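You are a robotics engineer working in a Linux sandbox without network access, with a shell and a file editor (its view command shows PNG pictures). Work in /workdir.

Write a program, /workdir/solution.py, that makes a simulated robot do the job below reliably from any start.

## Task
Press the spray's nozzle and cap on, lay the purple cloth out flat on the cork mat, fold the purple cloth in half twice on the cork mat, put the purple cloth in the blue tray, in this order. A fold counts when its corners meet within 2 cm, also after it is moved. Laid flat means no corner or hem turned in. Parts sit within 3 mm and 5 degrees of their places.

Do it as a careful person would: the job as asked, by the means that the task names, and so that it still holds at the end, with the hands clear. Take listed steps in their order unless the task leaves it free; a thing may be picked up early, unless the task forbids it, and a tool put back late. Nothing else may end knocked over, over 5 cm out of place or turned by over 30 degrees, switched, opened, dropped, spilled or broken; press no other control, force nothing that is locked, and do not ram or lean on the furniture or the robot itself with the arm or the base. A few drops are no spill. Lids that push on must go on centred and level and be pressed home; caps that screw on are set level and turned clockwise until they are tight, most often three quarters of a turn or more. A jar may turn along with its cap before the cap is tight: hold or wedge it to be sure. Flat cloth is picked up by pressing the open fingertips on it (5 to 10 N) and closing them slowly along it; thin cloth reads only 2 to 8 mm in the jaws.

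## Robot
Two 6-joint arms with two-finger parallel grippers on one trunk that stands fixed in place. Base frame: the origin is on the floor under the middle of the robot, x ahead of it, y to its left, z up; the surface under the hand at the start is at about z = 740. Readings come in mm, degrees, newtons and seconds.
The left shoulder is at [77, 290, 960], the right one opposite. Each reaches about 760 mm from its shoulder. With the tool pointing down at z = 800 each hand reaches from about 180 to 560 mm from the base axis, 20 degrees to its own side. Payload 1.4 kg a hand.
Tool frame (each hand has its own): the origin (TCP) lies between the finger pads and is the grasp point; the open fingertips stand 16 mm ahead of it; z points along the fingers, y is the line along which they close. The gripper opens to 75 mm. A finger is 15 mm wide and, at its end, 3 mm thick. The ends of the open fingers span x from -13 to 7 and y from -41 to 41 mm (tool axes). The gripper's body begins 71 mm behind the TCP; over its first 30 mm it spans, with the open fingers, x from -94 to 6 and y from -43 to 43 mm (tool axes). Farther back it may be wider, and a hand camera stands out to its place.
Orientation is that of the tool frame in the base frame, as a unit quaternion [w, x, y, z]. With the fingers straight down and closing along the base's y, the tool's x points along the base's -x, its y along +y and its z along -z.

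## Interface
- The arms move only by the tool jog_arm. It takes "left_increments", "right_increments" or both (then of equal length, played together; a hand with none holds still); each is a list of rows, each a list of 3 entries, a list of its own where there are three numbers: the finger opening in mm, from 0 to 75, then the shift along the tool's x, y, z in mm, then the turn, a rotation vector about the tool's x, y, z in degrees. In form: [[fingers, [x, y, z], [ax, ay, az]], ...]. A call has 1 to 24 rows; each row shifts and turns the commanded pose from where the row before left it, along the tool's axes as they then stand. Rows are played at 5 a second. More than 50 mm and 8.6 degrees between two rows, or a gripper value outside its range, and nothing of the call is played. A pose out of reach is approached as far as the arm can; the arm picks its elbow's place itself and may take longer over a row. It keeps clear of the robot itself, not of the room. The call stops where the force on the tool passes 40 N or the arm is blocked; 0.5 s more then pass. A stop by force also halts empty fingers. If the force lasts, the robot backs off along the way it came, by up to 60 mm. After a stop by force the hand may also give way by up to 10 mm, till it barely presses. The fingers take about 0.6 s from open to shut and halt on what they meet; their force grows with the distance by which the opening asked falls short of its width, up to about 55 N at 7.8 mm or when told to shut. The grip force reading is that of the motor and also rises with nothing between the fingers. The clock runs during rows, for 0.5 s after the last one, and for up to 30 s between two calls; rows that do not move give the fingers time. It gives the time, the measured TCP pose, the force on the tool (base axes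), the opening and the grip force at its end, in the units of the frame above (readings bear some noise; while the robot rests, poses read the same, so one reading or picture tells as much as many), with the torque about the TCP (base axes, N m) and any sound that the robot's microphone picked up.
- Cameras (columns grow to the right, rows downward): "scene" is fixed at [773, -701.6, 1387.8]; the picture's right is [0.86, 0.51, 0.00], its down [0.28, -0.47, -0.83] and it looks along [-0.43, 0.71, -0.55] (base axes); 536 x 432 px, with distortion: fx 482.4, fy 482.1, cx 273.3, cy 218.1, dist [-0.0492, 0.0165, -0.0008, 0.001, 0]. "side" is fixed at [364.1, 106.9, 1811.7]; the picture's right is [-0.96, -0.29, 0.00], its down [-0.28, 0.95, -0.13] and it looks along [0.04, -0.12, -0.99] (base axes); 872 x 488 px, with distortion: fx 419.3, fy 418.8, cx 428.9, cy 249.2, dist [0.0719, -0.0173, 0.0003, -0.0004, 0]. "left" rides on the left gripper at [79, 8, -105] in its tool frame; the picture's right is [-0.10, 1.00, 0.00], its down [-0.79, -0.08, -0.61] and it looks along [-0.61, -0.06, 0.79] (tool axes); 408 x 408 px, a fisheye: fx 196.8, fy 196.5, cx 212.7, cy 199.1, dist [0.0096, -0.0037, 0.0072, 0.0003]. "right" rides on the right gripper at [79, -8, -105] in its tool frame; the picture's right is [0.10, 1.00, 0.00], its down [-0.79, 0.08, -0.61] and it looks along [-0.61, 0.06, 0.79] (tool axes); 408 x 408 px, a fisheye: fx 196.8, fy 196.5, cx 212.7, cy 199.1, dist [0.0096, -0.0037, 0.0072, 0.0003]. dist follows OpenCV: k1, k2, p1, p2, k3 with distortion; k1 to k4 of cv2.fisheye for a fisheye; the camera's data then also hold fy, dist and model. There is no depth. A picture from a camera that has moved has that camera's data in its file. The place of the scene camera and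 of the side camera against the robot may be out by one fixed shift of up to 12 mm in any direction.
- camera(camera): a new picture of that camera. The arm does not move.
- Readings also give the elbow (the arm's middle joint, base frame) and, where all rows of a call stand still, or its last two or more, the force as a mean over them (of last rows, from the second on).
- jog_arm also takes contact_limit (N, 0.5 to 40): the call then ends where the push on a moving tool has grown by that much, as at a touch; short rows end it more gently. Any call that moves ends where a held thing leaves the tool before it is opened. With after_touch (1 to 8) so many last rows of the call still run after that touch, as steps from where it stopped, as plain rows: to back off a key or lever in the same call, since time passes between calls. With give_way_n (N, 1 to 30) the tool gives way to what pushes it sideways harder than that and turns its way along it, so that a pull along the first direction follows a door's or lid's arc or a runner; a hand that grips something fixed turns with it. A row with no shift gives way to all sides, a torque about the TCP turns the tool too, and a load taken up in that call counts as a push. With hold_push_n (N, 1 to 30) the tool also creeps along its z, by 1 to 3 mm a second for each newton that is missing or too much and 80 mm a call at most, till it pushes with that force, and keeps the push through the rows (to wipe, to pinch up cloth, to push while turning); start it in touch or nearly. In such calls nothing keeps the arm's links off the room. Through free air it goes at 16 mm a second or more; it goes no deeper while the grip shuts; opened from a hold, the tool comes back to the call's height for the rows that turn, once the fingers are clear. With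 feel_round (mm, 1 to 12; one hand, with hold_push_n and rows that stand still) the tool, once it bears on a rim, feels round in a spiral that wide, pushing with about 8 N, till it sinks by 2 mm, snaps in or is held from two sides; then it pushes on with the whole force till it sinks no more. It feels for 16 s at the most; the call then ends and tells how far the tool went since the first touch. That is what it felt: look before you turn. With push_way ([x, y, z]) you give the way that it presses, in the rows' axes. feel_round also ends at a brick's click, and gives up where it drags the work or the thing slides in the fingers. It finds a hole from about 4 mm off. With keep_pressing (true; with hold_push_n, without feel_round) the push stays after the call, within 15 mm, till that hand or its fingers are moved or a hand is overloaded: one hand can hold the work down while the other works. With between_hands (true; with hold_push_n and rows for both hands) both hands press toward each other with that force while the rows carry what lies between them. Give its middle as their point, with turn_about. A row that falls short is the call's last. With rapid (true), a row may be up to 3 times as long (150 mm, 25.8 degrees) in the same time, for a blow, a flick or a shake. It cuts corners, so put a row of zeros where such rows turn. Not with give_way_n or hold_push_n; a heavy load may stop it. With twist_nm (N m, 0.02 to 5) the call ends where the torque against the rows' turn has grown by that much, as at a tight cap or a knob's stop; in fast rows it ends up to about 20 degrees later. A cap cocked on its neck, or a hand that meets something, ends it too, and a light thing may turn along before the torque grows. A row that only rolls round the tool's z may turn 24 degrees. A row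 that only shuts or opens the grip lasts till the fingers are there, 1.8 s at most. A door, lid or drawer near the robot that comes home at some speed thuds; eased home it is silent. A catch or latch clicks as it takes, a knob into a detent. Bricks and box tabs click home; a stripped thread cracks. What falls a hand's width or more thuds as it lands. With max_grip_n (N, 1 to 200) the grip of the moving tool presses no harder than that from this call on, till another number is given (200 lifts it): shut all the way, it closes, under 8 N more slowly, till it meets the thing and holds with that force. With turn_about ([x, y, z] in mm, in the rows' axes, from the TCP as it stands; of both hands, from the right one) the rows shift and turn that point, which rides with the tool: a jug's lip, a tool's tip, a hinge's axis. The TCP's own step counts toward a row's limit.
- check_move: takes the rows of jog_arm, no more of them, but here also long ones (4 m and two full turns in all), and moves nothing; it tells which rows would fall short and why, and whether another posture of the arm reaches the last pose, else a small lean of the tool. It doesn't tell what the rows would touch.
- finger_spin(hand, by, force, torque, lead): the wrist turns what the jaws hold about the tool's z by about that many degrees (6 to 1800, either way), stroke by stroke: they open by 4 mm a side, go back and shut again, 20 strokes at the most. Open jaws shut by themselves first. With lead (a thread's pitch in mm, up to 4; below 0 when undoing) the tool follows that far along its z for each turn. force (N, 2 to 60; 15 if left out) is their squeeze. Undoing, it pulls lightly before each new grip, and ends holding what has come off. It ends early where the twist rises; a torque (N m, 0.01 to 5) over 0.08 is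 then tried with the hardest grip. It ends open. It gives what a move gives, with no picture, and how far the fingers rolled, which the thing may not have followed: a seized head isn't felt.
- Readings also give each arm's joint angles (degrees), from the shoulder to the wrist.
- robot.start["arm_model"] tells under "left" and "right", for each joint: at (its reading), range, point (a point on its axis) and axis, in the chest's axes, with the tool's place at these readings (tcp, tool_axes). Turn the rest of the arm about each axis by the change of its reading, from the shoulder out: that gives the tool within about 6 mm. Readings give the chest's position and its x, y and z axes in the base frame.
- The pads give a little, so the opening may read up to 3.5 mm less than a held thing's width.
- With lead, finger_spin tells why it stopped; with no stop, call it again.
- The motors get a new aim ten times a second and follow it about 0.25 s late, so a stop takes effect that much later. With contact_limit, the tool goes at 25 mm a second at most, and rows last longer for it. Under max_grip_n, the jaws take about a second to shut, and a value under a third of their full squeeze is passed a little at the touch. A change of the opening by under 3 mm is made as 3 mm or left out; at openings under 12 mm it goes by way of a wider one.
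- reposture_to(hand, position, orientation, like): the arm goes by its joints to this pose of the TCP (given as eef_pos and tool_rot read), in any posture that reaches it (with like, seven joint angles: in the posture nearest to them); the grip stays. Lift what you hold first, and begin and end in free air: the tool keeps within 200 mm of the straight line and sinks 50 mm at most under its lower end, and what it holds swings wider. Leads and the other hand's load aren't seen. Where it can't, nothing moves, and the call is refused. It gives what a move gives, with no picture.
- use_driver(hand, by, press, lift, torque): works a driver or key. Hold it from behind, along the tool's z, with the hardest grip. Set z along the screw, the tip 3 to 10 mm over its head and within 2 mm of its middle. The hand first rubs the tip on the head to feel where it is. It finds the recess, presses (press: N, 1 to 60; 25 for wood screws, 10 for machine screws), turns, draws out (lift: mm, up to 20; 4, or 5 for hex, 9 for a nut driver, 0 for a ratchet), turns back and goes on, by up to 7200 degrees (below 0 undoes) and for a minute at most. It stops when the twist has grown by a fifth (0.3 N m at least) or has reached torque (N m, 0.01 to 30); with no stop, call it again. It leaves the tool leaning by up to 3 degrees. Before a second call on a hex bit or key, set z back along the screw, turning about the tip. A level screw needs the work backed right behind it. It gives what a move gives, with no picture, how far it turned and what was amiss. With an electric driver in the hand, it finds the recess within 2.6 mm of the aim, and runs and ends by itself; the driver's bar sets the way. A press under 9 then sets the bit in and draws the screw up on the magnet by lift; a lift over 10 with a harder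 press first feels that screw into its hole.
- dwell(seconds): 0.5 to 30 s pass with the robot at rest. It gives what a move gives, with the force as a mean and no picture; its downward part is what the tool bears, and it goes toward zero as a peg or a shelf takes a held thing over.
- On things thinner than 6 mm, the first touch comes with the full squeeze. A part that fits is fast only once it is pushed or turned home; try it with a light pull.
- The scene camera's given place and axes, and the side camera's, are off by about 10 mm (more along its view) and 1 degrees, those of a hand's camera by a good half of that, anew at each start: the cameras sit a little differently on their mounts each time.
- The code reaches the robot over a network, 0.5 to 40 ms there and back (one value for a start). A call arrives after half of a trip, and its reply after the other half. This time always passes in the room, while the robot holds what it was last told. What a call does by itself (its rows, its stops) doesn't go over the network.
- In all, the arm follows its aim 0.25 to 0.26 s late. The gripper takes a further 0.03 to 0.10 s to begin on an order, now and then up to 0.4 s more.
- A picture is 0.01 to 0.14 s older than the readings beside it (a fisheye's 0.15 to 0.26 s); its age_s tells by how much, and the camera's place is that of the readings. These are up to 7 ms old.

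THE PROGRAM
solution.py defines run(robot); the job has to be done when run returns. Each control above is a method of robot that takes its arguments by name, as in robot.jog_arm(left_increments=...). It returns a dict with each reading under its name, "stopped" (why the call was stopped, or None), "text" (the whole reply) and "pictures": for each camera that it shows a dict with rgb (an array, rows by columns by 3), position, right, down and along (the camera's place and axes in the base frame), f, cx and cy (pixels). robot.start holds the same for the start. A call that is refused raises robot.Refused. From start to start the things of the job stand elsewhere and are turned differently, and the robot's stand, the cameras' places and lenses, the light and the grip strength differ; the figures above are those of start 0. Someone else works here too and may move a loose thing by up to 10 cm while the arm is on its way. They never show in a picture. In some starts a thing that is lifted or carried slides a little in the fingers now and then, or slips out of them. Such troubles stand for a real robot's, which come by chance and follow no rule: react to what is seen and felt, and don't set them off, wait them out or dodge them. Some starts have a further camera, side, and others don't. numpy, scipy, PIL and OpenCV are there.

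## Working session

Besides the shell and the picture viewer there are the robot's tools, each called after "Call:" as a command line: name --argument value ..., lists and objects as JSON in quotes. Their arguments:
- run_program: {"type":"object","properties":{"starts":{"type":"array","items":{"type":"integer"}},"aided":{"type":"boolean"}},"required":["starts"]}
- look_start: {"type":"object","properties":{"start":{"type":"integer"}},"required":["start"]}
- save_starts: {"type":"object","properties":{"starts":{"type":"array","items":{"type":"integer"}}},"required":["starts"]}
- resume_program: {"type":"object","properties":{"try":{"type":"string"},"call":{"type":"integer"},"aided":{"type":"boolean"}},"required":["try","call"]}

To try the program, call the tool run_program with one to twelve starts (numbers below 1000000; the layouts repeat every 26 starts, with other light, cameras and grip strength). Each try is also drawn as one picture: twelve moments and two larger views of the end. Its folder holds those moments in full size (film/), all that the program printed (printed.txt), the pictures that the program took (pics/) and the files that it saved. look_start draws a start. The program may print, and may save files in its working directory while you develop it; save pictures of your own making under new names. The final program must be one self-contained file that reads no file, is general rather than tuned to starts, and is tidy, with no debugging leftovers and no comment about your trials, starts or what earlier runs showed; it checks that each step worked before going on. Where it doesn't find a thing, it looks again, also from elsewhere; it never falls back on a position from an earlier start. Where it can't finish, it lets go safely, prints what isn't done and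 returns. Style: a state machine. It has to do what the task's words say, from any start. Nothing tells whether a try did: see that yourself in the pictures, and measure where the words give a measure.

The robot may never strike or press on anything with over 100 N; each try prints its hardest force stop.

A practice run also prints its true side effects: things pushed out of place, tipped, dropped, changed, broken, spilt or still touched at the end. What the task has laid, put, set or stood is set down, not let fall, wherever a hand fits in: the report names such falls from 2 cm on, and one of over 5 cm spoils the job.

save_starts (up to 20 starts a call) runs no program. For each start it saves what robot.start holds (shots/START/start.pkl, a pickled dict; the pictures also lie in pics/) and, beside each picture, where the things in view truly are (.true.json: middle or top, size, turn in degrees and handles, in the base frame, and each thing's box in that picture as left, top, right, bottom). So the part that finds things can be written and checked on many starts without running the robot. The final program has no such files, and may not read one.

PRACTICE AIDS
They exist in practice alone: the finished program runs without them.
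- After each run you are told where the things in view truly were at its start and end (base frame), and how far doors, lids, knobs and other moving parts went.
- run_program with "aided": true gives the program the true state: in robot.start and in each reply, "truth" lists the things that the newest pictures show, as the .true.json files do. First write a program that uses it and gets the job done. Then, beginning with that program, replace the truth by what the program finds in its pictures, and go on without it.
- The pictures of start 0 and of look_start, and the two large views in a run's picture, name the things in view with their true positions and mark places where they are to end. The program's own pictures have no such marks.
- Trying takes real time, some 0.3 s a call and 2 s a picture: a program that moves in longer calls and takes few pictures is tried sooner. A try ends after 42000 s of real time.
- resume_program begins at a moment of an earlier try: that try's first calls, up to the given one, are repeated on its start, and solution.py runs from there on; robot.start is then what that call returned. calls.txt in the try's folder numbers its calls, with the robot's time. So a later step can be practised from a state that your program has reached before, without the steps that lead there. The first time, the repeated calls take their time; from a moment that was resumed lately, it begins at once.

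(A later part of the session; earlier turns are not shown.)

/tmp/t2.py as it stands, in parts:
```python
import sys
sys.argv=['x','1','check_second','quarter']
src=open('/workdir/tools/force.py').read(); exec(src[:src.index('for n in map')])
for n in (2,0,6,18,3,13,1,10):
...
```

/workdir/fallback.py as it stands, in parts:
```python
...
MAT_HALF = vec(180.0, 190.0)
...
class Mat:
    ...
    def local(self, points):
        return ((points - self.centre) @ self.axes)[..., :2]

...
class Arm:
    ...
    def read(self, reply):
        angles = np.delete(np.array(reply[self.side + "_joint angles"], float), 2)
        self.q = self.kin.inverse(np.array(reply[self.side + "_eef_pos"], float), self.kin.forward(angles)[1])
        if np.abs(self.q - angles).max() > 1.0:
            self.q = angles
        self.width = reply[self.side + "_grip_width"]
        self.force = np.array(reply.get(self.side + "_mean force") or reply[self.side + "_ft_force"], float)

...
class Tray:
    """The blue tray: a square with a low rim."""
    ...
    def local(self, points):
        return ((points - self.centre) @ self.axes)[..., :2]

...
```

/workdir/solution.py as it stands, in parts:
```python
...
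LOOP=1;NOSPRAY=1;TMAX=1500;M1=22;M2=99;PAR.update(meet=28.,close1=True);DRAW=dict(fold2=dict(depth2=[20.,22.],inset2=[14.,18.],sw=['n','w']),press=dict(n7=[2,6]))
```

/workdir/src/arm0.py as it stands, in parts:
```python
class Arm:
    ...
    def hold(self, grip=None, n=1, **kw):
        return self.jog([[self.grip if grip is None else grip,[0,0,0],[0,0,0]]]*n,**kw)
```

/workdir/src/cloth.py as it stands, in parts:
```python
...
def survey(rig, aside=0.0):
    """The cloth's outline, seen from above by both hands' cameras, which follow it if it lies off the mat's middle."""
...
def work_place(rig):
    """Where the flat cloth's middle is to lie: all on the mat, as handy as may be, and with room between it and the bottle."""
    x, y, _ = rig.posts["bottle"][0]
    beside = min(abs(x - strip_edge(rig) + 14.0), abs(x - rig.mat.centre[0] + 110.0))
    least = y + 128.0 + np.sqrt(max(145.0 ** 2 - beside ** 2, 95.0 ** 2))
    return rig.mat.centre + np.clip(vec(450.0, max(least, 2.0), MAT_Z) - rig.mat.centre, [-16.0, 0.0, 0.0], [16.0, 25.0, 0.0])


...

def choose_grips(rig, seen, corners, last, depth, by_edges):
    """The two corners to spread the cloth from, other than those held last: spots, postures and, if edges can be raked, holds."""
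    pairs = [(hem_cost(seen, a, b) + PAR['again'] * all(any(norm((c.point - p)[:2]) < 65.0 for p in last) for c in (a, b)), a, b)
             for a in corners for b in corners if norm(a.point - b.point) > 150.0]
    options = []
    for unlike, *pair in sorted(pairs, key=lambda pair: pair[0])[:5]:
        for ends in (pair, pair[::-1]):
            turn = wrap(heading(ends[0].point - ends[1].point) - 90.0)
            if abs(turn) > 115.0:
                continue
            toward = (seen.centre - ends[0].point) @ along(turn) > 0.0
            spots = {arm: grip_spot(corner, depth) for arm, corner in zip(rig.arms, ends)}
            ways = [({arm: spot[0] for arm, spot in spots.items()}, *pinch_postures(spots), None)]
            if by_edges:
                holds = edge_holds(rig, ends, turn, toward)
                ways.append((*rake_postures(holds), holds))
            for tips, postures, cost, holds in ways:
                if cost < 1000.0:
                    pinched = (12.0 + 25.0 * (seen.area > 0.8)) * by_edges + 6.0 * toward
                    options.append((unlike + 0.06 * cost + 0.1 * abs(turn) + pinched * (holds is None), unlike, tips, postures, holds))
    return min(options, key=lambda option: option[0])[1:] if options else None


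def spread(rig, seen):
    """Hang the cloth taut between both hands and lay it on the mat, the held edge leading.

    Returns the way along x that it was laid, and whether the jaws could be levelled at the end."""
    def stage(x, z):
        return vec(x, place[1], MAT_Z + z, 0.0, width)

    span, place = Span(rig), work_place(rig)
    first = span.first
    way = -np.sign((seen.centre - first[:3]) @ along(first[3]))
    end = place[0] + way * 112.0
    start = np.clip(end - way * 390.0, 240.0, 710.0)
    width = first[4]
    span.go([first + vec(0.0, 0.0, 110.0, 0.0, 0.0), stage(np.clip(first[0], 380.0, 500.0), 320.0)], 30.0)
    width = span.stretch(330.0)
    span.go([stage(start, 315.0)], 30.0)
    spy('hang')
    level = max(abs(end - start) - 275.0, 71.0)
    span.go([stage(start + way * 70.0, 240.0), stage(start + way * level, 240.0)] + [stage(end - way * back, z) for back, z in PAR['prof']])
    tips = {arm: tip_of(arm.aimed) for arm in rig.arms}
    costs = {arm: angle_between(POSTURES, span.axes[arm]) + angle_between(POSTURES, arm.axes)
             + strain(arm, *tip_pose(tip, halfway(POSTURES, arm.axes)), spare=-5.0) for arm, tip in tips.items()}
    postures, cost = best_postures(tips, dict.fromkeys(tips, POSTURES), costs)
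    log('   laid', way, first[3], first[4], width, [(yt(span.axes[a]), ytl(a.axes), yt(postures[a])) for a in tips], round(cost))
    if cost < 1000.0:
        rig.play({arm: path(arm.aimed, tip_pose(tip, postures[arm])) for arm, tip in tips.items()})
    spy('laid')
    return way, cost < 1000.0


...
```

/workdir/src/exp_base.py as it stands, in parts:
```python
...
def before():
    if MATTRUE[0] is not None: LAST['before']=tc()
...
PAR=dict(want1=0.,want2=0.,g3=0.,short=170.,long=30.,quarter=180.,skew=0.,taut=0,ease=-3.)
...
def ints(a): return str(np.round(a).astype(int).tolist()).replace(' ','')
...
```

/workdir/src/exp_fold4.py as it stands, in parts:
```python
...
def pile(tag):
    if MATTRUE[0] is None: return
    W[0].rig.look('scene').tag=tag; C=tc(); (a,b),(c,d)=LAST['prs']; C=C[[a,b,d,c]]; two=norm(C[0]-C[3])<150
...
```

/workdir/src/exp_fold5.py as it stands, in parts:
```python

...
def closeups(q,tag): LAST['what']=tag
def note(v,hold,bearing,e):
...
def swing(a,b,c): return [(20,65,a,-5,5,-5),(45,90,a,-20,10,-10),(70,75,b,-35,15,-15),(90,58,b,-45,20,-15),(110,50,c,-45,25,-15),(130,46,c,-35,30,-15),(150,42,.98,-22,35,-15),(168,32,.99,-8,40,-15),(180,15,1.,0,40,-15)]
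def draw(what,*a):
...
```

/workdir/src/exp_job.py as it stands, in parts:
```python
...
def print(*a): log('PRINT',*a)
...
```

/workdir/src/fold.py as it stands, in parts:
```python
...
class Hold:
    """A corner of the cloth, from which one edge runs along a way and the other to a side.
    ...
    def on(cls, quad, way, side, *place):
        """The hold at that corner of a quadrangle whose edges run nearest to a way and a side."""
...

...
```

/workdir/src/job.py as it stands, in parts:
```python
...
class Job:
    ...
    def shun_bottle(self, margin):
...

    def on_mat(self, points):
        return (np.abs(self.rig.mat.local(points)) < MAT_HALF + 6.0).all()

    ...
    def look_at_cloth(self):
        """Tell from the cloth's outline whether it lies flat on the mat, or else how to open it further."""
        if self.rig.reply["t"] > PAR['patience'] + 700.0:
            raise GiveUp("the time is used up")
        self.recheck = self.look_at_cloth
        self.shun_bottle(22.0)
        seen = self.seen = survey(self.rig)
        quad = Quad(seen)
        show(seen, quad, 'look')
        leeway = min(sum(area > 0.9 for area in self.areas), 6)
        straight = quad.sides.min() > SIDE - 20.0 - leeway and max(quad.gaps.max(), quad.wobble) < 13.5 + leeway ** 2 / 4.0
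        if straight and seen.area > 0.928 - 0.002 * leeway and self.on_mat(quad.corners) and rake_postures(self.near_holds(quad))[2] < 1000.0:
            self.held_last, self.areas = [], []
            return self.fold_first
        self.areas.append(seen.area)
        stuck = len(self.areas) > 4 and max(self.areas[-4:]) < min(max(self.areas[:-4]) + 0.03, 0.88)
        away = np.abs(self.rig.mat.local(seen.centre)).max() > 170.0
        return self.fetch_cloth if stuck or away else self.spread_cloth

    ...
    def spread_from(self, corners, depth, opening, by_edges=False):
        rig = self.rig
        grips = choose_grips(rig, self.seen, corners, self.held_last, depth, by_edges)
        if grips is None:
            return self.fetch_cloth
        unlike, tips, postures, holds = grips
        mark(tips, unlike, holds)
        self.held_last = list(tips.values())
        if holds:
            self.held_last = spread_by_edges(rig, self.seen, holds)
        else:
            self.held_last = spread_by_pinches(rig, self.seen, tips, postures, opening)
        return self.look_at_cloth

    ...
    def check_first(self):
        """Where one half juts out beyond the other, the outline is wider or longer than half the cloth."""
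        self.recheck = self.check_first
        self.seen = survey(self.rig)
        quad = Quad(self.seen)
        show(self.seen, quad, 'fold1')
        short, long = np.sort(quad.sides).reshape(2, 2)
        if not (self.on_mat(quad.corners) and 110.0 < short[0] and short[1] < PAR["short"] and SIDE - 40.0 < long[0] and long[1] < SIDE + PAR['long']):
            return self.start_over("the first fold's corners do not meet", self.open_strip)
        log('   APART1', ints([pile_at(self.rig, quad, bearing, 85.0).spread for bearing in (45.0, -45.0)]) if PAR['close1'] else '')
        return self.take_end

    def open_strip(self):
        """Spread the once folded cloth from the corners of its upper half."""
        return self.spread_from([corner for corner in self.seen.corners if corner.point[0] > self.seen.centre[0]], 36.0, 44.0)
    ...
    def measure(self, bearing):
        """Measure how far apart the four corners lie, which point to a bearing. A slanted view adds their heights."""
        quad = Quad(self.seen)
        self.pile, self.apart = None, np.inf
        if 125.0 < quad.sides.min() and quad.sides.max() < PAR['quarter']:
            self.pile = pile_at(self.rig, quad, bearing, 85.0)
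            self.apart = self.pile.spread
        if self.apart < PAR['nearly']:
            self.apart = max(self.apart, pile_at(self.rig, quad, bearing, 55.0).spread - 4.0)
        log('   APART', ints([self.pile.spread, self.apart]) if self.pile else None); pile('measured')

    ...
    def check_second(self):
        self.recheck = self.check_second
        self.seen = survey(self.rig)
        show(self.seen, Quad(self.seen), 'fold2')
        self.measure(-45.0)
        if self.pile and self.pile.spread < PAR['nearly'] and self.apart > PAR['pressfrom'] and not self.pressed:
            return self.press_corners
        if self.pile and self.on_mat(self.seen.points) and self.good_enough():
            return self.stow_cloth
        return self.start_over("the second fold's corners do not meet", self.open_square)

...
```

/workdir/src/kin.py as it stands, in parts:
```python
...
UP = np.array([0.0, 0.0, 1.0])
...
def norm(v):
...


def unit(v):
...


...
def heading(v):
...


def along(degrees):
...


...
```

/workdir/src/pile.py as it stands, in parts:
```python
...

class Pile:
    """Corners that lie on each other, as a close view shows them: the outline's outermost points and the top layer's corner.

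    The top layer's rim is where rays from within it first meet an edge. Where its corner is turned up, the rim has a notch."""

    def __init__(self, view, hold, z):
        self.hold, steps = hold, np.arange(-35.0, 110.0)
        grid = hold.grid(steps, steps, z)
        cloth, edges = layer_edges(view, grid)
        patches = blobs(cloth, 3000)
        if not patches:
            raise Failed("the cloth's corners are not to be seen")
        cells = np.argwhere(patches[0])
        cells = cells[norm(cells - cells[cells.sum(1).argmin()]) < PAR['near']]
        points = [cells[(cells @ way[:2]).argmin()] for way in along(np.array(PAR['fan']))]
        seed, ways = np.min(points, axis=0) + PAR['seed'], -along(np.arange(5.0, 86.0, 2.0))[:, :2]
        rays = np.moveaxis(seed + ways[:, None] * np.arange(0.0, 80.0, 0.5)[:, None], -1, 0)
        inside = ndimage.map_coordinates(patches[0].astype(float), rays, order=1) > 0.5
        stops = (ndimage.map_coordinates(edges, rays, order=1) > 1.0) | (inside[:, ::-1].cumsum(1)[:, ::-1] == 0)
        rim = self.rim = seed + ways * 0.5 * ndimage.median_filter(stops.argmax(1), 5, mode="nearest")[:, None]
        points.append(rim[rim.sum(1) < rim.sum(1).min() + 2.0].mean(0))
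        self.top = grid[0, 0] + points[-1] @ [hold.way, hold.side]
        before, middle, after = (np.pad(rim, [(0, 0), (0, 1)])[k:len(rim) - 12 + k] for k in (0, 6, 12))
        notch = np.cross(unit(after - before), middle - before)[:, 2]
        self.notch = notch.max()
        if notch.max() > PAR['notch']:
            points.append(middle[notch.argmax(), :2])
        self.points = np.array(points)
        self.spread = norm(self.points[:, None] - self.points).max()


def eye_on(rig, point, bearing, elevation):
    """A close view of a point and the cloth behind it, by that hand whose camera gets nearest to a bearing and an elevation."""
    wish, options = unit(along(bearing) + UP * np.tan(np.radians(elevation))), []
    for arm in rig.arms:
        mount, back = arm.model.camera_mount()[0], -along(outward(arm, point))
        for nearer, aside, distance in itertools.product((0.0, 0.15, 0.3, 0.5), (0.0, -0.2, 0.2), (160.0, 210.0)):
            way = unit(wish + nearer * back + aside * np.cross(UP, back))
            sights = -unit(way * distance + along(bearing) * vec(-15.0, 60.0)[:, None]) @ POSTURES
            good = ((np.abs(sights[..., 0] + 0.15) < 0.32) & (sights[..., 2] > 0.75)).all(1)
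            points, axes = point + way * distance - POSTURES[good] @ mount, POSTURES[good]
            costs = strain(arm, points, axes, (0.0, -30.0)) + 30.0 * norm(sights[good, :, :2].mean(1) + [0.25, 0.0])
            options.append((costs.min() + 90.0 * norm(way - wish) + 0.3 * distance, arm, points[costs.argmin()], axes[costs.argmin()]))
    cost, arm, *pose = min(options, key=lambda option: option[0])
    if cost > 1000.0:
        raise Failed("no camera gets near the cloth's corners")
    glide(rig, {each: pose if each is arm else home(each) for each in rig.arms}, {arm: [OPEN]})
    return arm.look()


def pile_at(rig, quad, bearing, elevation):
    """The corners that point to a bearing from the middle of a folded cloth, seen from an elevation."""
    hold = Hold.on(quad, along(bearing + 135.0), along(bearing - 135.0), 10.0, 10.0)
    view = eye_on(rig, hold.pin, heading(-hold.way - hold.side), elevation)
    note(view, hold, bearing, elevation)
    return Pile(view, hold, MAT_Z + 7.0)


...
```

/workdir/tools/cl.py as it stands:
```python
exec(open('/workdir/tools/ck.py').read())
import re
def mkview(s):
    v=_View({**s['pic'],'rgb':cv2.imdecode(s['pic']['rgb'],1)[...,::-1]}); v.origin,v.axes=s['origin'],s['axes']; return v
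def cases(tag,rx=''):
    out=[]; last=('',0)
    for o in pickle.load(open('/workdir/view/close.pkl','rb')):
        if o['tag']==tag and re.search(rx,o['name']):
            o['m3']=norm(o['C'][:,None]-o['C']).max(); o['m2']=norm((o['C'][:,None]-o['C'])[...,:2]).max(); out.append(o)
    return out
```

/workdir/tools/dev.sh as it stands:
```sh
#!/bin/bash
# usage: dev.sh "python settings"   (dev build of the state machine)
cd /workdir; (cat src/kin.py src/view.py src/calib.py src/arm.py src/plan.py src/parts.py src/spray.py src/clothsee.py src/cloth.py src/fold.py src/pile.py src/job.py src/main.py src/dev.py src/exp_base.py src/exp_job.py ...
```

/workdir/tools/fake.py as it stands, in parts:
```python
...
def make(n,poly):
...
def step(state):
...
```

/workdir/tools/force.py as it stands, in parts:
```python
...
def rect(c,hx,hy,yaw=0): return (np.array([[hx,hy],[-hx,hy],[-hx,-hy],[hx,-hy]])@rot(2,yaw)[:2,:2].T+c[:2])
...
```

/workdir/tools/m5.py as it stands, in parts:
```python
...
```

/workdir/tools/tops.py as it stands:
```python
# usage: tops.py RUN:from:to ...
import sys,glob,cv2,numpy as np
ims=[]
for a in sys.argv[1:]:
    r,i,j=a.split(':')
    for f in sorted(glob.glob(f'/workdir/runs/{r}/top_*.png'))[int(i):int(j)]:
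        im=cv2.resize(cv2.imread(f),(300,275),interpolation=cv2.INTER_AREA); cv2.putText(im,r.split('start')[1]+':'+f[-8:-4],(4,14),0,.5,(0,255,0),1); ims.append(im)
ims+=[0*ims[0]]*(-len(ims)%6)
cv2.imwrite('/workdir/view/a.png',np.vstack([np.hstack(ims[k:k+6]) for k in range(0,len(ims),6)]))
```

View /workdir/view/a.png

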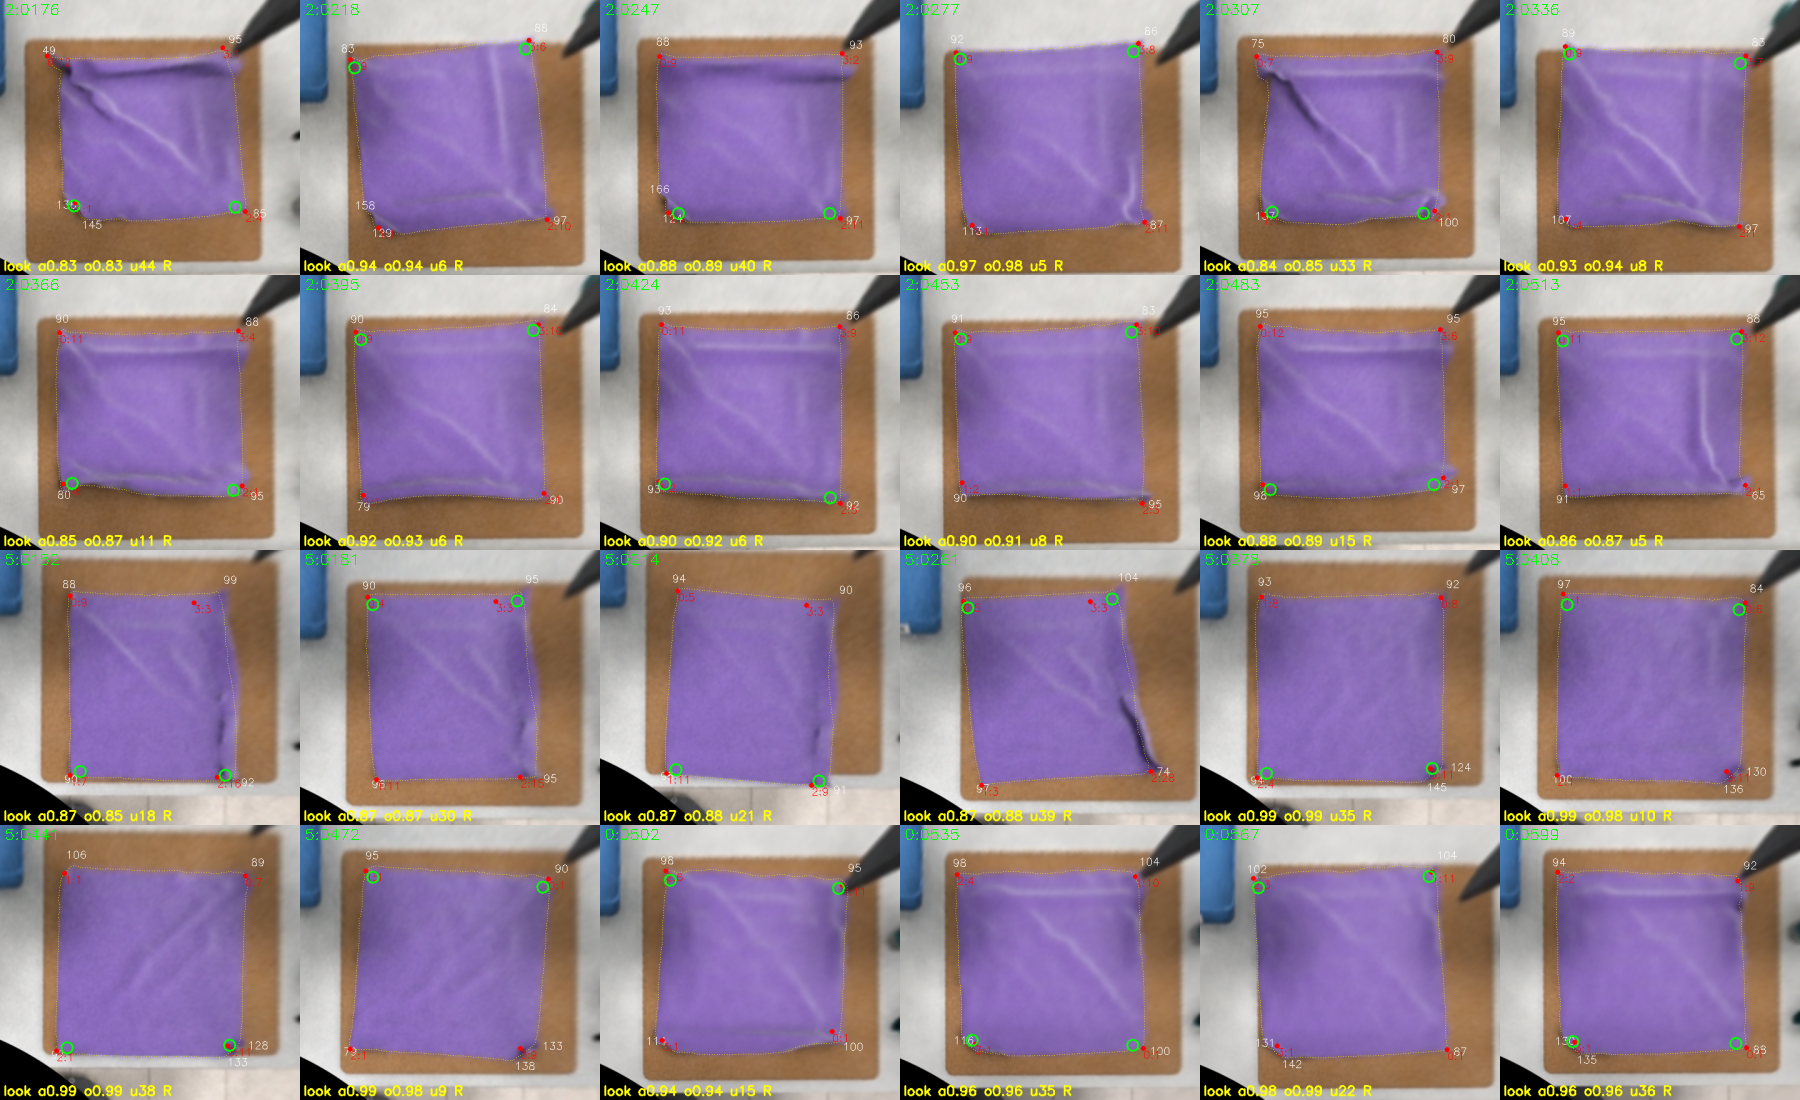

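```bash
cd /workdir
python3 - <<'E'
import re,glob
for d in sorted(glob.glob('/workdir/runs/139_*'),key=lambda d:int(d.split('start')[1])):
    if d.endswith('start2'): continue
    out=[];q=None
    for l in open(d+'/dev.txt'):
        if 'QUAD look' in l: q=re.search(r'area (\S+) sides (\[.*?\]) gaps (\[.*?\]) wob (\S+)',l)
        if 'STATE' in l and q:
            if float(q[1])>.92 and 'fold_first' not in l: out.append('a%s,s%d,g%d,w%d'%(q[1][2:4],min(map(float,q[2][1:-1].split())),max(map(float,q[3][1:-1].split())),float(q[4])))
            q=None
    print(d.split('start')[1],*out)
E
for s in "3 266 276" "23 545 564" "6 505 533"; do set -- $s; awk -v a=$2 -v b=$3 '{n=substr($1,2)+0} n>=a-1&&n<=b' runs/139_start$1/dev.txt | grep -v -E "QUAD|TRUE|TEXT" | cut -c1-170; echo; done; grep -h -B4 -A1 "out of reach" runs/139_start3/dev.txt | cut -c1-150 | head -8
```

```text
0 a94,s267,g22,w15 a96,s290,g16,w11 a98,s293,g19,w14 a96,s281,g19,w13 a96,s287,g18,w13 a95,s282,g13,w9 a98,s292,g14,w12 a97,s286,g15,w11
1
3 a93,s262,g20,w16 a94,s282,g19,w15
5 a99,s290,g18,w13 a99,s292,g17,w12 a99,s293,g16,w12 a99,s293,g21,w14 a0,s293,g20,w14 a94,s275,g10,w8 a98,s289,g21,w15 a98,s292,g21,w14
6 a95,s270,g15,w11 a93,s273,g13,w10 a99,s294,g13,w9 a96,s286,g17,w12 a96,s279,g16,w11 a93,s274,g13,w13
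10 a94,s272,g22,w16 a97,s290,g24,w17 a96,s282,g21,w16
13 a96,s287,g10,w7 a97,s285,g16,w11
17
18 a98,s289,g11,w8 a98,s292,g6,w4 a96,s280,g14,w10 a97,s283,g20,w14 a98,s291,g14,w10
21 a97,s285,g13,w9 a98,s289,g10,w8
23 a98,s290,g14,w11
[266]     taken l w0.0 (-3, 18, -2) 0:[-25,-4,-16] r w1.7 (12, 25, 2) 1:[-2,7,10]
[267] FAILED the cloth's corners are out of reach
[267] STATE recover 392.8
[273] STATE look_at_cloth 411.7

[545]     taken l w1.8 (8, 23, -2) 1:[-1,-2,-1] r w1.8 (3, 29, 2) 2:[-1,-10,5]
[555]    tension 3.7 286 303
[558]    laid 1.0 2.95 252.14 300.4 [((5, 23), (7, 22, -4), (7, 20)), ((0, 29), (-1, 29, 4), (0, 30))] 15
[561] STATE look_at_cloth 876.2

[505]     taken l w1.8 (3, 33, -3) 1:[-15,29,-12] 2:[7,-24,5] r w1.8 (25, 5, 1) 0:[1,-6,7] 3:[-23,64,-8]
[524]    tension 0.8 336 333
[527]    laid 1.0 18.48 188.31 329.73 [((-15, 33), (-14, 32, -3), (-14, 35)), ((6, 5), (9, 14, -8), (7, 25))] 43
[530] STATE look_at_cloth 829.2

[260]    corner [-2,-4] 0:[-3,5,-2]
[260]    corner [-1,-2] 1:[-5,14,1]
[264]    rake [('l', 21.0, (-3, 18), '[1,2,3]', 0.0, 1), ('r', 21.0, (12, 25), '[1,0,0]', 1.7, 1)]
[266]     taken l w0.0 (-3, 18, -2) 0:[-25,-4,-16] r w1.7 (12, 25, 2) 1:[-2,7,10]
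[267] FAILED the cloth's corners are out of reach
[267] STATE recover 392.8
```

```bash
cd /workdir; grep -A12 "STATE fold_first" runs/139_start23/dev.txt | head -13 | cut -c1-200; cat > tools/f2.py <<'E'
import re,sys,glob,numpy as np
np.set_printoptions(precision=2,suppress=True,linewidth=150)
R={0:[],1:[]}
def vs(l): return [eval(x) for x in re.findall(r'\[-?\d+,-?\d+(?:,-?\d+)?\]',l)]
for d in [d for r in sys.argv[1:] for d in glob.glob(f'/workdir/runs/{r}_*')]:
    for b in open(d+'/dev.txt').read().split('STATE fold_first')[1:]:
        L=b.split('\n')[:30]; g=lambda k:[l for l in L[:next((i for i,l in enumerate(L) if 'MISS1' in l),0)+1] if f' {k} ' in l]
        try:
            if len(g('rake'))!=1 or len(g('corner'))!=4: continue
            for k in(0,1):
                s=(-1,1)[k]; c=vs(g('corner')[k]); e=vs(g('corner')[2+k]); M=vs(g('MISS1')[0])[-2:][k]
                R[k].append([c[0][1],c[1][1],s*vs(g('rake')[0])[k][1],vs(g('taken')[0])[k][1],vs(g('pulled')[0])[k][1],e[0][1],e[1][1],-s*M[1],M[0],M[2]])
        except IndexError: pass
for k in R:
    A=np.array(R[k],float); A=A[np.abs(A[:,7])<25]; print('lr'[k],len(A),'sight corr, corner err, drift, taken, pulled, goal corr, goal err, inward miss, x, z'); print(A.mean(0)); print(A.std(0)); print('corr taken',np.corrcoef(A.T)[3]); print('corr miss',np.corrcoef(A.T)[7])
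E
tools/py tools/f2.py 139
```

```text
[188] STATE fold_first 284.2
[192]    hover left (-88, 12) 0.0
[194]    hover right (91, 12) 0.0
[194]    corner [0,4] 2:[1,0,4]
[194]    corner [0,0] 1:[-1,0,1]
[198]    rake [('l', 21.0, (-88, 12), '[-8,2,1]', 6.6, 8), ('r', 21.0, (91, 12), '[-1,0,2]', 2.0, 7)]
[199] STOP jog_arm stopped in row 1 (left hand): the held thing left the tool; the commanded pose is now the measured one
[200]     taken l w0.9 (-87, 12, 0) 2:[-1,-10,0] r w1.8 (90, 12, -1) 1:[-2,-3,20]
[205]    hover left (-88, 12) 0.0
[205]    corner [0,4] 2:[1,3,8]
[209]    rake [('l', 25.0, (-88, 12), '[2,1,1]', 2.0, 3)]
[211]     taken l w2.0 (-88, 12, 2) 2:[-2,-5,0] r w1.8 (90, 13, -1) 1:[-1,-4,20]
[213]     pulled l w2.0 (-89, 13, 0) 2:[0,-5,1] r w1.8 (91, 13, 0) 1:[1,-3,20]
l 31 sight corr, corner err, drift, taken, pulled, goal corr, goal err, inward miss, x, z
[ 3.26  1.35  0.03 -7.48 -7.32  5.71  0.03  8.23  3.71 -4.87]
[ 3.24  3.88  1.06  6.13  5.96 11.01  2.89  6.87 10.43  6.95]
corr taken [ 0.18  0.41  0.08  1.    0.98 -0.2  -0.03  0.36 -0.06 -0.07]
corr miss [ 0.29  0.52 -0.06  0.36  0.36 -0.32 -0.59  1.   -0.11 -0.27]
r 33 sight corr, corner err, drift, taken, pulled, goal corr, goal err, inward miss, x, z
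[ 3.18  1.39 -0.48 -8.48 -8.73  5.36  0.3   3.21  2.03 -7.82]
[ 3.2   4.8   1.5   6.51  6.49  9.6   2.39  6.15 11.2   6.58]
corr taken [ 0.21  0.64  0.15  1.    0.99 -0.17 -0.11  0.43  0.2   0.27]
corr miss [ 0.    0.51 -0.29  0.43  0.44 -0.17 -0.39  1.   -0.21 -0.28]
```

```bash
cd /workdir; python3 - <<'E'
s=open('src/pile.py').read()
s=s.replace('''class Pile:''','''def running_on(support):
    """For each cell, the mean support of the best line from it to the last row."""
    total = support.astype(float)
    for row in range(len(total) - 2, -1, -1):
        total[row] += np.maximum(total[row + 1], ndimage.maximum_filter1d(total[row + 1], 3) - PAR['bend'])
    return total / np.arange(len(total), 0, -1)[:, None]


class Pile:''')
s=s.replace('''        cells = np.argwhere(patches[0])
        cells = cells[norm''','''        support = ((edges > PAR['faint']) | (ndimage.distance_transform_edt(patches[0]) < 5.0))[:PAR['long1'], :PAR['long1']]
        edges = edges[:PAR['long1'], :PAR['long1']] * (np.maximum(running_on(support), running_on(support.T).T) > PAR['run'])
        cells = np.argwhere(patches[0])
        cells = cells[norm''')
open('src/pile.py','w').write(s)
E
cat > tools/pw.py <<'E'
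# usage: pw.py tags 'PAR' 'PAR'.. : top-view estimates for parameter sets
exec(open('/workdir/tools/cl.py').read()); exec(open('/workdir/src/pile.py').read())
class Q: pass
K=sorted(sum((cases(t,os.environ.get('RX','')) for t in sys.argv[1].split(',')),[]),key=lambda o:o['m2']); K=[o for o in K if o['m2']<38]
for o in K:
    if 'mount' in o: o['h']=Hold(*o['mount'][:3],0.); o['v']=mkview(o['views'][0])
    else: q=Q(); q.corners=o['quad']; q.ways=np.roll(q.corners,-1,0)-q.corners; o['h']=Hold.on(q,along(90.),along(180.),0.); o['v']=mkview(o['views'][1])
print(*['%2s'%o['name'][4:].split(':')[0][-2:] for o in K]);print(*['%2d'%o['m2'] for o in K]); print(*['%2d'%o['m3'] for o in K]); print()
B=dict(PAR)
for a in sys.argv[2:]:
    PAR.update(B); PAR.update(eval(f'dict({a})')); print(*['%2d'%Pile(o['v'],o['h'],750.).spread for o in K],a)
E
echo "PAR.update(bend=.5,faint=.5,long1=130,run=.55)" >> src/exp_fold5.py; tools/dev.sh "TMAX=10"; tools/py tools/pw.py fold2,tray run=-9 run=.55 run=.7 run=.8 run=.7,faint=.35 run=.7,notch=3.5 run=.7,notch=99
```

```text
 1  1 19 19  4 13 18  7 23 23  6  4 18  6 10 10 18 13 18  9 13  9 18 23 17 23 17 15 17 17  6  4 17 23 15  7  1 11 16  4  7  3  3 16  3 11  1 16 25 16  1 12 25  5  5  9  7 11  9
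10 11 12 12 13 13 14 14 14 14 14 14 15 15 15 15 15 15 16 16 17 18 19 19 20 20 20 21 21 22 22 23 23 23 23 23 24 24 24 24 25 25 26 26 26 26 26 26 27 28 28 30 31 34 34 35 36 36 37
13 14 20 21 18 19 14 27 23 16 15 16 18 15 16 15 18 21 17 20 25 23 22 20 23 20 23 31 21 25 22 25 23 23 30 31 27 24 32 25 25 26 26 30 26 26 29 27 29 36 28 39 33 35 35 35 39 36 37

 9  9 12 13 20 14 26 17 37 16 12 14 33 12 15 16 24 19 22 14 20 17 35 31 23 32 30 38 22 22 35 27 23 20 35 23 24 25 38 26  9 19 19 51 19 29 24 40 30 48 17 47 31 30 29 31 40 30 26 run=-9
 9  9 12 13 20 14 26 17 37 16 12 14 33 12 15 16 24 19 22 14 20 17 35 31 23 32 30 38 22 22 35 27 23 20 35 23 24 25 38 26  9 19 19 51 19 29 24 40 30 48 17 47 31 30 29 31 40 30 26 run=.55
 9  9 12 13 20 14 26 17 37 16 12 14 33 12 15 16 24 19 22 14 20 17 35 31 23 32 30 38 22 22 35 27 23 20 35 23 24 25 38 26  9 19 19 51 19 29 24 40 30 33 17 47 31 30 29 31 40 30 26 run=.7
 9  9 12 13 20 14 36 17 28 16 12 14 33 12 15 16 29 19 29 14 20 17 35 31 23 32 30 38 22 22 35 27 23 20 34 23 24 25 35 26  9 19 19 51 19 29 24 40 30 38 17 47 31 30 29 31 40 30 26 run=.8
 9  9 12 13 20 14 26 17 37 16 12 14 33 12 15 16 24 19 22 14 20 17 35 31 23 32 30 38 22 22 35 27 23 20 35 23 24 25 38 26  9 19 19 51 19 29 24 40 30 48 17 47 31 30 29 31 40 30 26 run=.7,faint=.35
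 9  9 12 13 20 14 26 17 37 16 12 14 33 12 15 16 24 19 22 12 20 17 35 31 23 32 23 21 22 22 35 27 23 20 22 23 16 25 33 26  9 19 19 51 19 29 16 40 30 33 17 47 31 29 29 31 40 30 26 run=.7,notch=3.5
 9  9 12 13 20 14 26 17 15 16 12 14 33 12 15 16 24 19 22 12 20 12 35 31 23 32 23 21 22 22 35 27 23 20 22 23 16 25 33 17  9 19 17 51 18 29 16 40 30 33 17 47 31 29 29 31 40 30 26 run=.7,notch=99
```

```bash
cd /workdir; python3 - <<'E'
import re
s=open('src/pile.py').read()
a=s.index('def running_on'); b=s.index('class Pile'); s=s[:a]+s[b:]
a=s.index('        support = ((edges'); b=s.index('        cells = np.argwhere(patches[0])'); s=s[:a]+s[b:]
s=s.replace('''        self.notch = notch.max()
''','''        self.notch = notch.max()
        arms = np.abs(norm(rim - points[-1]) - PAR['arm']) < 4.0
        first = np.arange(len(rim)) < rim.sum(1).argmin()
        ends = [unit(rim[arms & side].mean(0) - points[-1]) if (arms & side).any() else np.zeros(2) for side in (first, ~first)]
        self.angle = np.degrees(np.arccos(ends[0] @ ends[1]))
        self.blunt = (points[-1].sum() - rim[norm(rim - points[-1]) < 22.0].min(0).sum()) / 1.414
''')
open('src/pile.py','w').write(s)
s=open('tools/pw.py').read()
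s=s.replace("'%2d'%Pile(o['v'],o['h'],750.).spread","'%2d'%eval(PAR.get('ex','spread'),Pile(o['v'],o['h'],750.).__dict__)").replace("o['m2']<38","o['m2']<float(os.environ.get('MAX',30))")
open('tools/pw.py','w').write(s)
E
echo "PAR.update(arm=12.)" >> src/exp_fold5.py; tools/dev.sh "TMAX=10"; tools/py tools/pw.py fold2,tray "" "ex='blunt'" "ex='angle-90'" "ex='notch'" "ex='angle-90',arm=8."; SEL='[:32]' VIEWS=0,1 tools/py tools/pv.py fold1 '139/(1|18|23|6|10):'
```

```text
 1  1 19 19  4 13 18  7 23 23  6  4 18  6 10 10 18 13 18  9 13  9 18 23 17 23 17 15 17 17  6  4 17 23 15  7  1 11 16  4  7  3  3 16  3 11  1 16 25 16  1
10 11 12 12 13 13 14 14 14 14 14 14 15 15 15 15 15 15 16 16 17 18 19 19 20 20 20 21 21 22 22 23 23 23 23 23 24 24 24 24 25 25 26 26 26 26 26 26 27 28 28
13 14 20 21 18 19 14 27 23 16 15 16 18 15 16 15 18 21 17 20 25 23 22 20 23 20 23 31 21 25 22 25 23 23 30 31 27 24 32 25 25 26 26 30 26 26 29 27 29 36 28

 9  9 12 13 20 14 26 17 37 16 12 14 33 12 15 16 24 19 22 14 20 17 35 31 23 32 30 38 22 22 35 27 23 20 35 23 24 25 38 26  9 19 19 51 19 29 24 40 30 48 17 
 2  2  9 10  3  4  1 12  5  5  4  3  1  2  5  6  1  4  1 14  7 13  9  3  5  3  5  4  4  4  7 13  3  3  1 11  1  4  6 13  5  2  2  1  3  4  1  2  5  0  1 ex='blunt'
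11  7 46 46 17 17 -49 63  0 31 12 19  0 -17  9 28 -30 18 -28 89 32 83 32 12 -3 16  1 -11 18  2 15 13 -5 10 -27 68 -10 21  0 29 35  6 11  0  7 22 -9  0  6  0 -6 ex='angle-90'
 0  0  1  1  0  0  0  1 20  0  1  0  0  1  1  0  0  0  0  3  0  5  1  2  0  1  2  3  0  2  2  4  3  1  2  1  3  0  2  6  0  2  3  0  3  0  3  0  2  0  1 ex='notch'
17 14 38 44 16 26 -47 67  0 45 23 23 -5 -13 12 38 -21 19 -19  0 33 31 50  5 31 16 41  0 16  0 11 -16 -9 16 -27 81 16 23  9  0 45 11 13  0 17 20 20  0  0  0 -8 ex='angle-90',arm=8.Traceback (most recent call last):
  File "/workdir/tools/pv.py", line 11, in <module>
    v=mkview(o['views'][k]); z=750.; p=Pile(v,h,z); res.append(round(p.spread))
                                       ~~~~^^^^^^^
  File "<string>", line 40, in __init__
Failed: the cloth's corners are not to be seen
```

View /workdir/view/a.png

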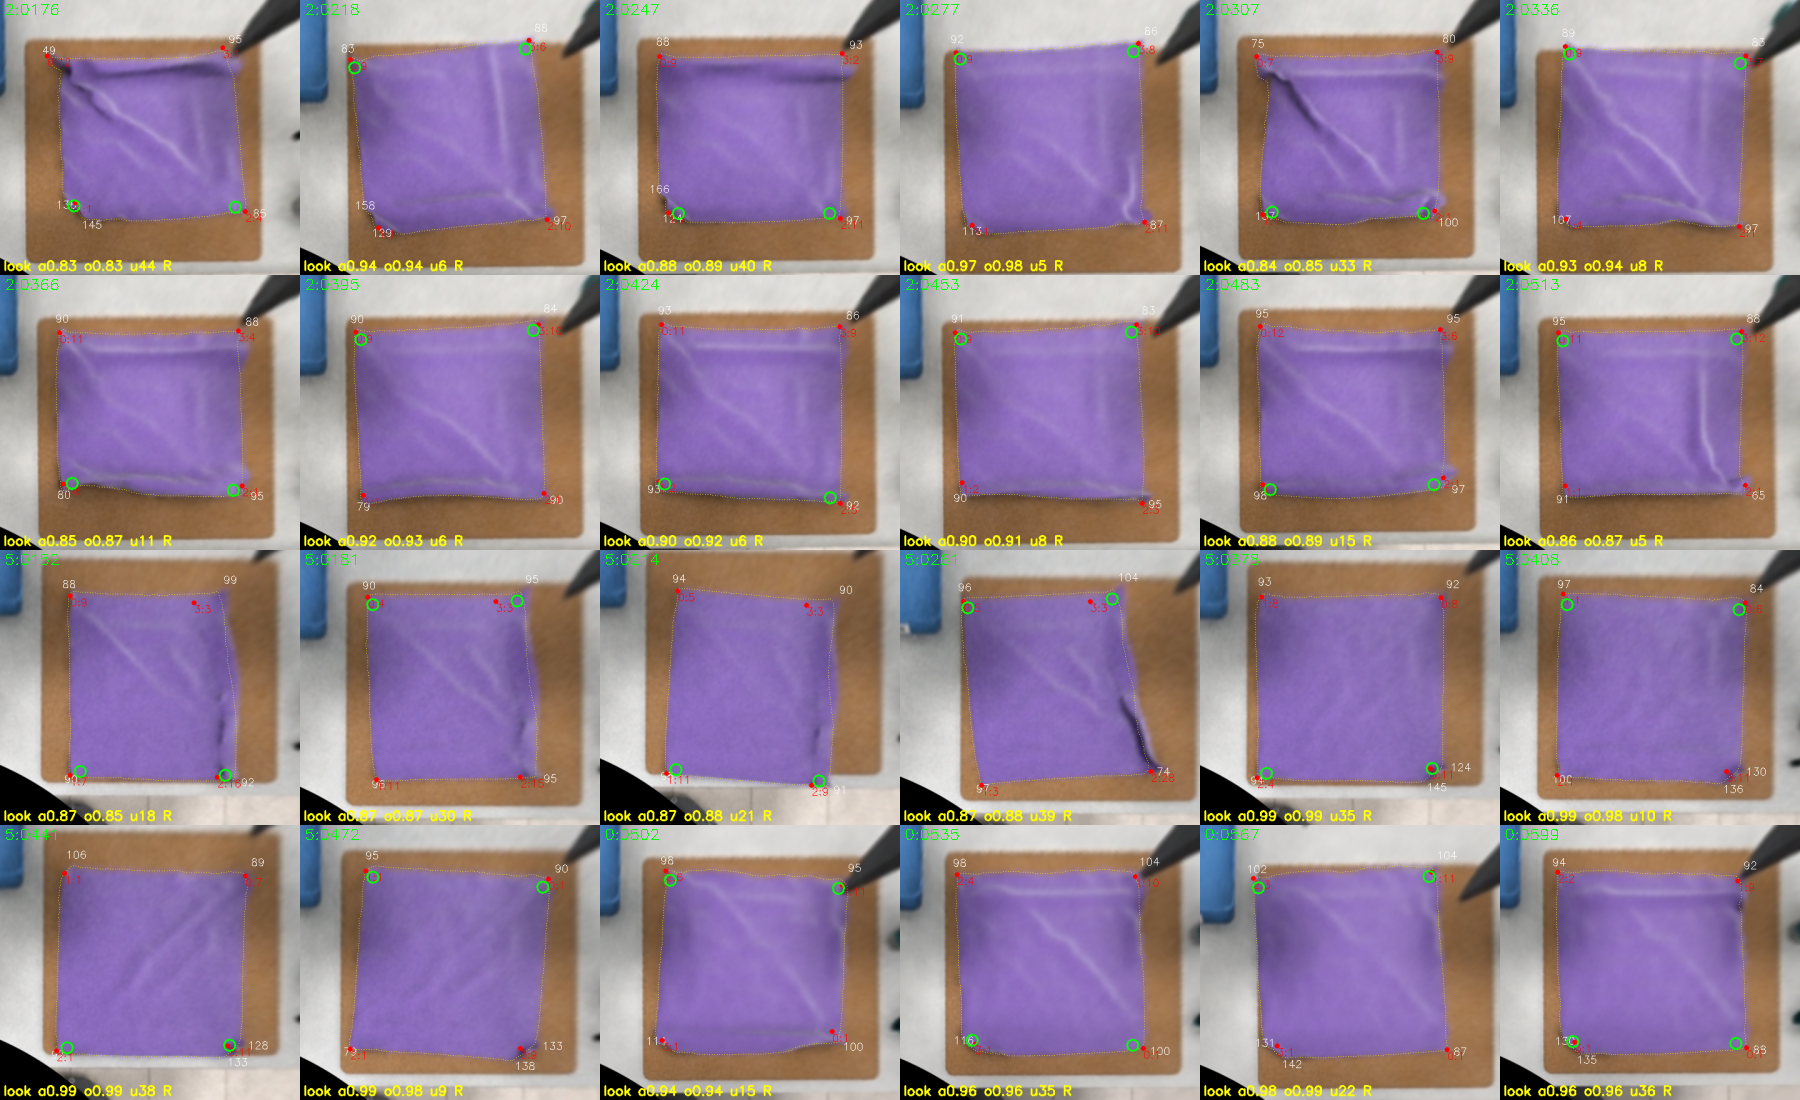

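```bash
cd /workdir; python3 - <<'E'
def sub(f,*pairs):
    s=open(f).read()
    for a,b in pairs:
        assert a in s,(f,a)
        s=s.replace(a,b)
    open(f,'w').write(s)
s=open('src/pile.py').read()
a=s.index("        arms = np.abs(norm(rim"); b=s.index("        self.blunt"); s=s[:a]+s[b:]
open('src/pile.py','w').write(s)
sub('src/pile.py',
("        self.spread = norm(self.points[:, None] - self.points).max()\n","        self.spread = norm(self.points[:, None] - self.points).max()\n        self.apart = np.hypot(self.spread, np.interp(self.blunt, (5.0, 10.0), (7.0, 18.0)))\n"),
("Where its corner is turned up, the rim has a notch.","Where its corner stands up, the rim is blunt or notched."),
('''def eye_on(rig, point, bearing, elevation):
    """A close view of a point and the cloth behind it, by that hand whose camera gets nearest to a bearing and an elevation."""
    wish, options = unit(along(bearing) + UP * np.tan(np.radians(elevation))), []''','''def eye_on(rig, point, bearing):
    """A close view from above of a corner that points to a bearing, by that hand whose camera gets there best."""
    wish, options = unit(UP + 0.09 * along(bearing)), []'''),
("(0.0, 0.15, 0.3, 0.5), (0.0, -0.2, 0.2)","(0.0, 0.15, 0.3, 0.5, 0.8), (0.0, -0.2, 0.2)"),
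("def pile_at(rig, quad, bearing, elevation):","def pile_at(rig, quad, bearing):"),
(" of a folded cloth, seen from an elevation."," of a folded cloth."),
("heading(-hold.way - hold.side), elevation)","heading(-hold.way - hold.side))"),
("note(view, hold, bearing, elevation)","note(view, hold, bearing, 85)"))
sub('src/job.py',
(" which point to a bearing. A slanted view adds their heights."," which point to a bearing."),
('''pile_at(self.rig, quad, bearing, 85.0)
            self.apart = self.pile.spread
        if self.apart < PAR['nearly']:
            self.apart = max(self.apart, pile_at(self.rig, quad, bearing, 55.0).spread - 4.0)
''','''pile_at(self.rig, quad, bearing)
            self.apart = self.pile.apart
'''),
("pile_at(self.rig, quad, bearing, 85.0).spread","pile_at(self.rig, quad, bearing).spread"),
(" and self.apart > PAR['pressfrom']",""),
('''    def on_mat(self, points):
        return (np.abs(self.rig.mat.local(points)) < MAT_HALF + 6.0).all()''','''    def on_mat(self, points, margin=18.0):
        return (np.abs(self.rig.mat.local(points)) < MAT_HALF + margin).all()'''),
("self.on_mat(quad.corners) and rake_postures","self.on_mat(quad.corners, 6.0) and rake_postures"),
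("leeway = min(sum(area > 0.9 for area in self.areas), 6)","leeway = min(sum(area > 0.9 for area in self.areas), 4)"),
("13.5 + leeway ** 2 / 4.0","15.5 + 1.5 * leeway"),
("110.0 < short[0] and","141.0 < short[0] and"),("SIDE - 40.0 < long[0]","SIDE - 17.0 < long[0]"),
("stuck = len(self.areas) > 4 and","stuck = len(self.areas) > 10 or len(self.areas) > 4 and"),
('''        grips = choose_grips(rig, self.seen, corners, self.held_last, depth, by_edges)
''','''        across = sum(area > 0.8 for area in self.areas) in (3, 6)
        grips = choose_grips(rig, self.seen, corners, self.held_last, depth, by_edges, across)
'''))
sub('src/cloth.py',
("def choose_grips(rig, seen, corners, last, depth, by_edges):","def choose_grips(rig, seen, corners, last, depth, by_edges, across):"),
('''if edges can be raked, holds."""''','''if edges can be raked, holds.

    With across, a side edge is preferred, so that the cloth hangs the other way than before."""'''),
("0.1 * abs(turn) + pinched","(0.1 - 0.9 * across) * abs(turn) + pinched"),
("    end = place[0] + way * 112.0\n","    end = max(place[0] + 112.0, 572.0) if way > 0.0 else place[0] - 112.0\n"))
E
cat >> src/exp_fold5.py <<'E'
PAR.update(out1=(-2.,3.),back1=-2.,back2=-2.,depth2=21.,inset2=16.,arc2=swing(.97,.98,.98),nearly=22.,meet=19.3,n7=2,short=162.,long=14.)
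E
tools/dev.sh "TMAX=10"; tools/py /tmp/t2.py 2>&1 | grep -E ">>|FAIL|Err" | cut -c1-60 | sort | sed 's/ cpu.*//' | uniq -c; cat > /tmp/t5.py <<'E'
import sys
sys.argv=['x','1','check_second','quarter']
src=open('/workdir/tools/force.py').read(); exec(src[:src.index('for n in map')])
def mark(tips,u,h): print('   tips',[ints(t[:2]) for t in tips.values()],bool(h))
for n in (2,0,18,3,13,1,10):
    f,job=make(n,[[0,0]]*4); rig=job.rig; m=rig.mat.centre; print('=====',n,m)
    f.poly=rect(work_place(rig)-m,146,146,2); job.shun_bottle(22.)
    job.rig.tray=Tray(m+[195,330,0],0.); job.seen=survey(rig); job.areas=[.9,.9,.9]; job.held_last=[]
    step(job.spread_cloth)
E
tools/py /tmp/t5.py 2>&1 | grep -E "==|>>|FAIL|Err|tips|FAKE" | cut -c1-120
```

```text
      8 >> check_second -> press_corners
      7 >> check_tray -> finish
      1 >> check_tray -> open_square
      8 >> press_corners -> check_second
===== 2 [388. -20. 743.]
   tips ['[267,126]', '[527,136]'] False
>> spread_cloth -> look_at_cloth cpu 5.7
===== 0 [438. -20. 743.]
   tips ['[314,127]', '[571,135]'] False
   FAKE out of reach right [563.9 127.5 874.2] -2.6
   FAKE out of reach left [585.1 181.5 796.4] -2.6
>> spread_cloth -> look_at_cloth cpu 6.0
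===== 18 [438.  30. 743.]
   tips ['[583,-94]', '[323,-103]'] False
>> spread_cloth -> look_at_cloth cpu 6.0
===== 3 [488. -20. 743.]
   tips ['[335,125]', '[597,136]'] False
   FAKE out of reach right [588.4 128.1 873.5] -2.6
   FAKE out of reach left [595.3 175.1 820.2] -2.6
>> spread_cloth -> look_at_cloth cpu 6.5
===== 13 [488. -70. 743.]
   tips ['[336,77]', '[596,88]'] False
   FAKE out of reach left [592.7 131.1 832.9] -2.6
>> spread_cloth -> look_at_cloth cpu 6.4
===== 1 [538. -70. 743.]
   tips ['[395,-179]', '[656,-171]'] False
   FAKE out of reach left [ 496.5  128.2 1078. ] -2.1
>> spread_cloth -> look_at_cloth cpu 6.0
===== 10 [538. -20. 743.]
   tips ['[395,-132]', '[655,-124]'] False
>> spread_cloth -> look_at_cloth cpu 6.6
```

```bash
cd /workdir; SEL='[:24]' VIEWS=0, tools/py tools/pv.py fold1 '139/' | tail -c 100
```

```text
/288>[15] 288/288>[34] 288/289>[29] 289/289>[32] 290/290>[7] 290/290>[12] 290/290>[19] 291/291>[24] 
```

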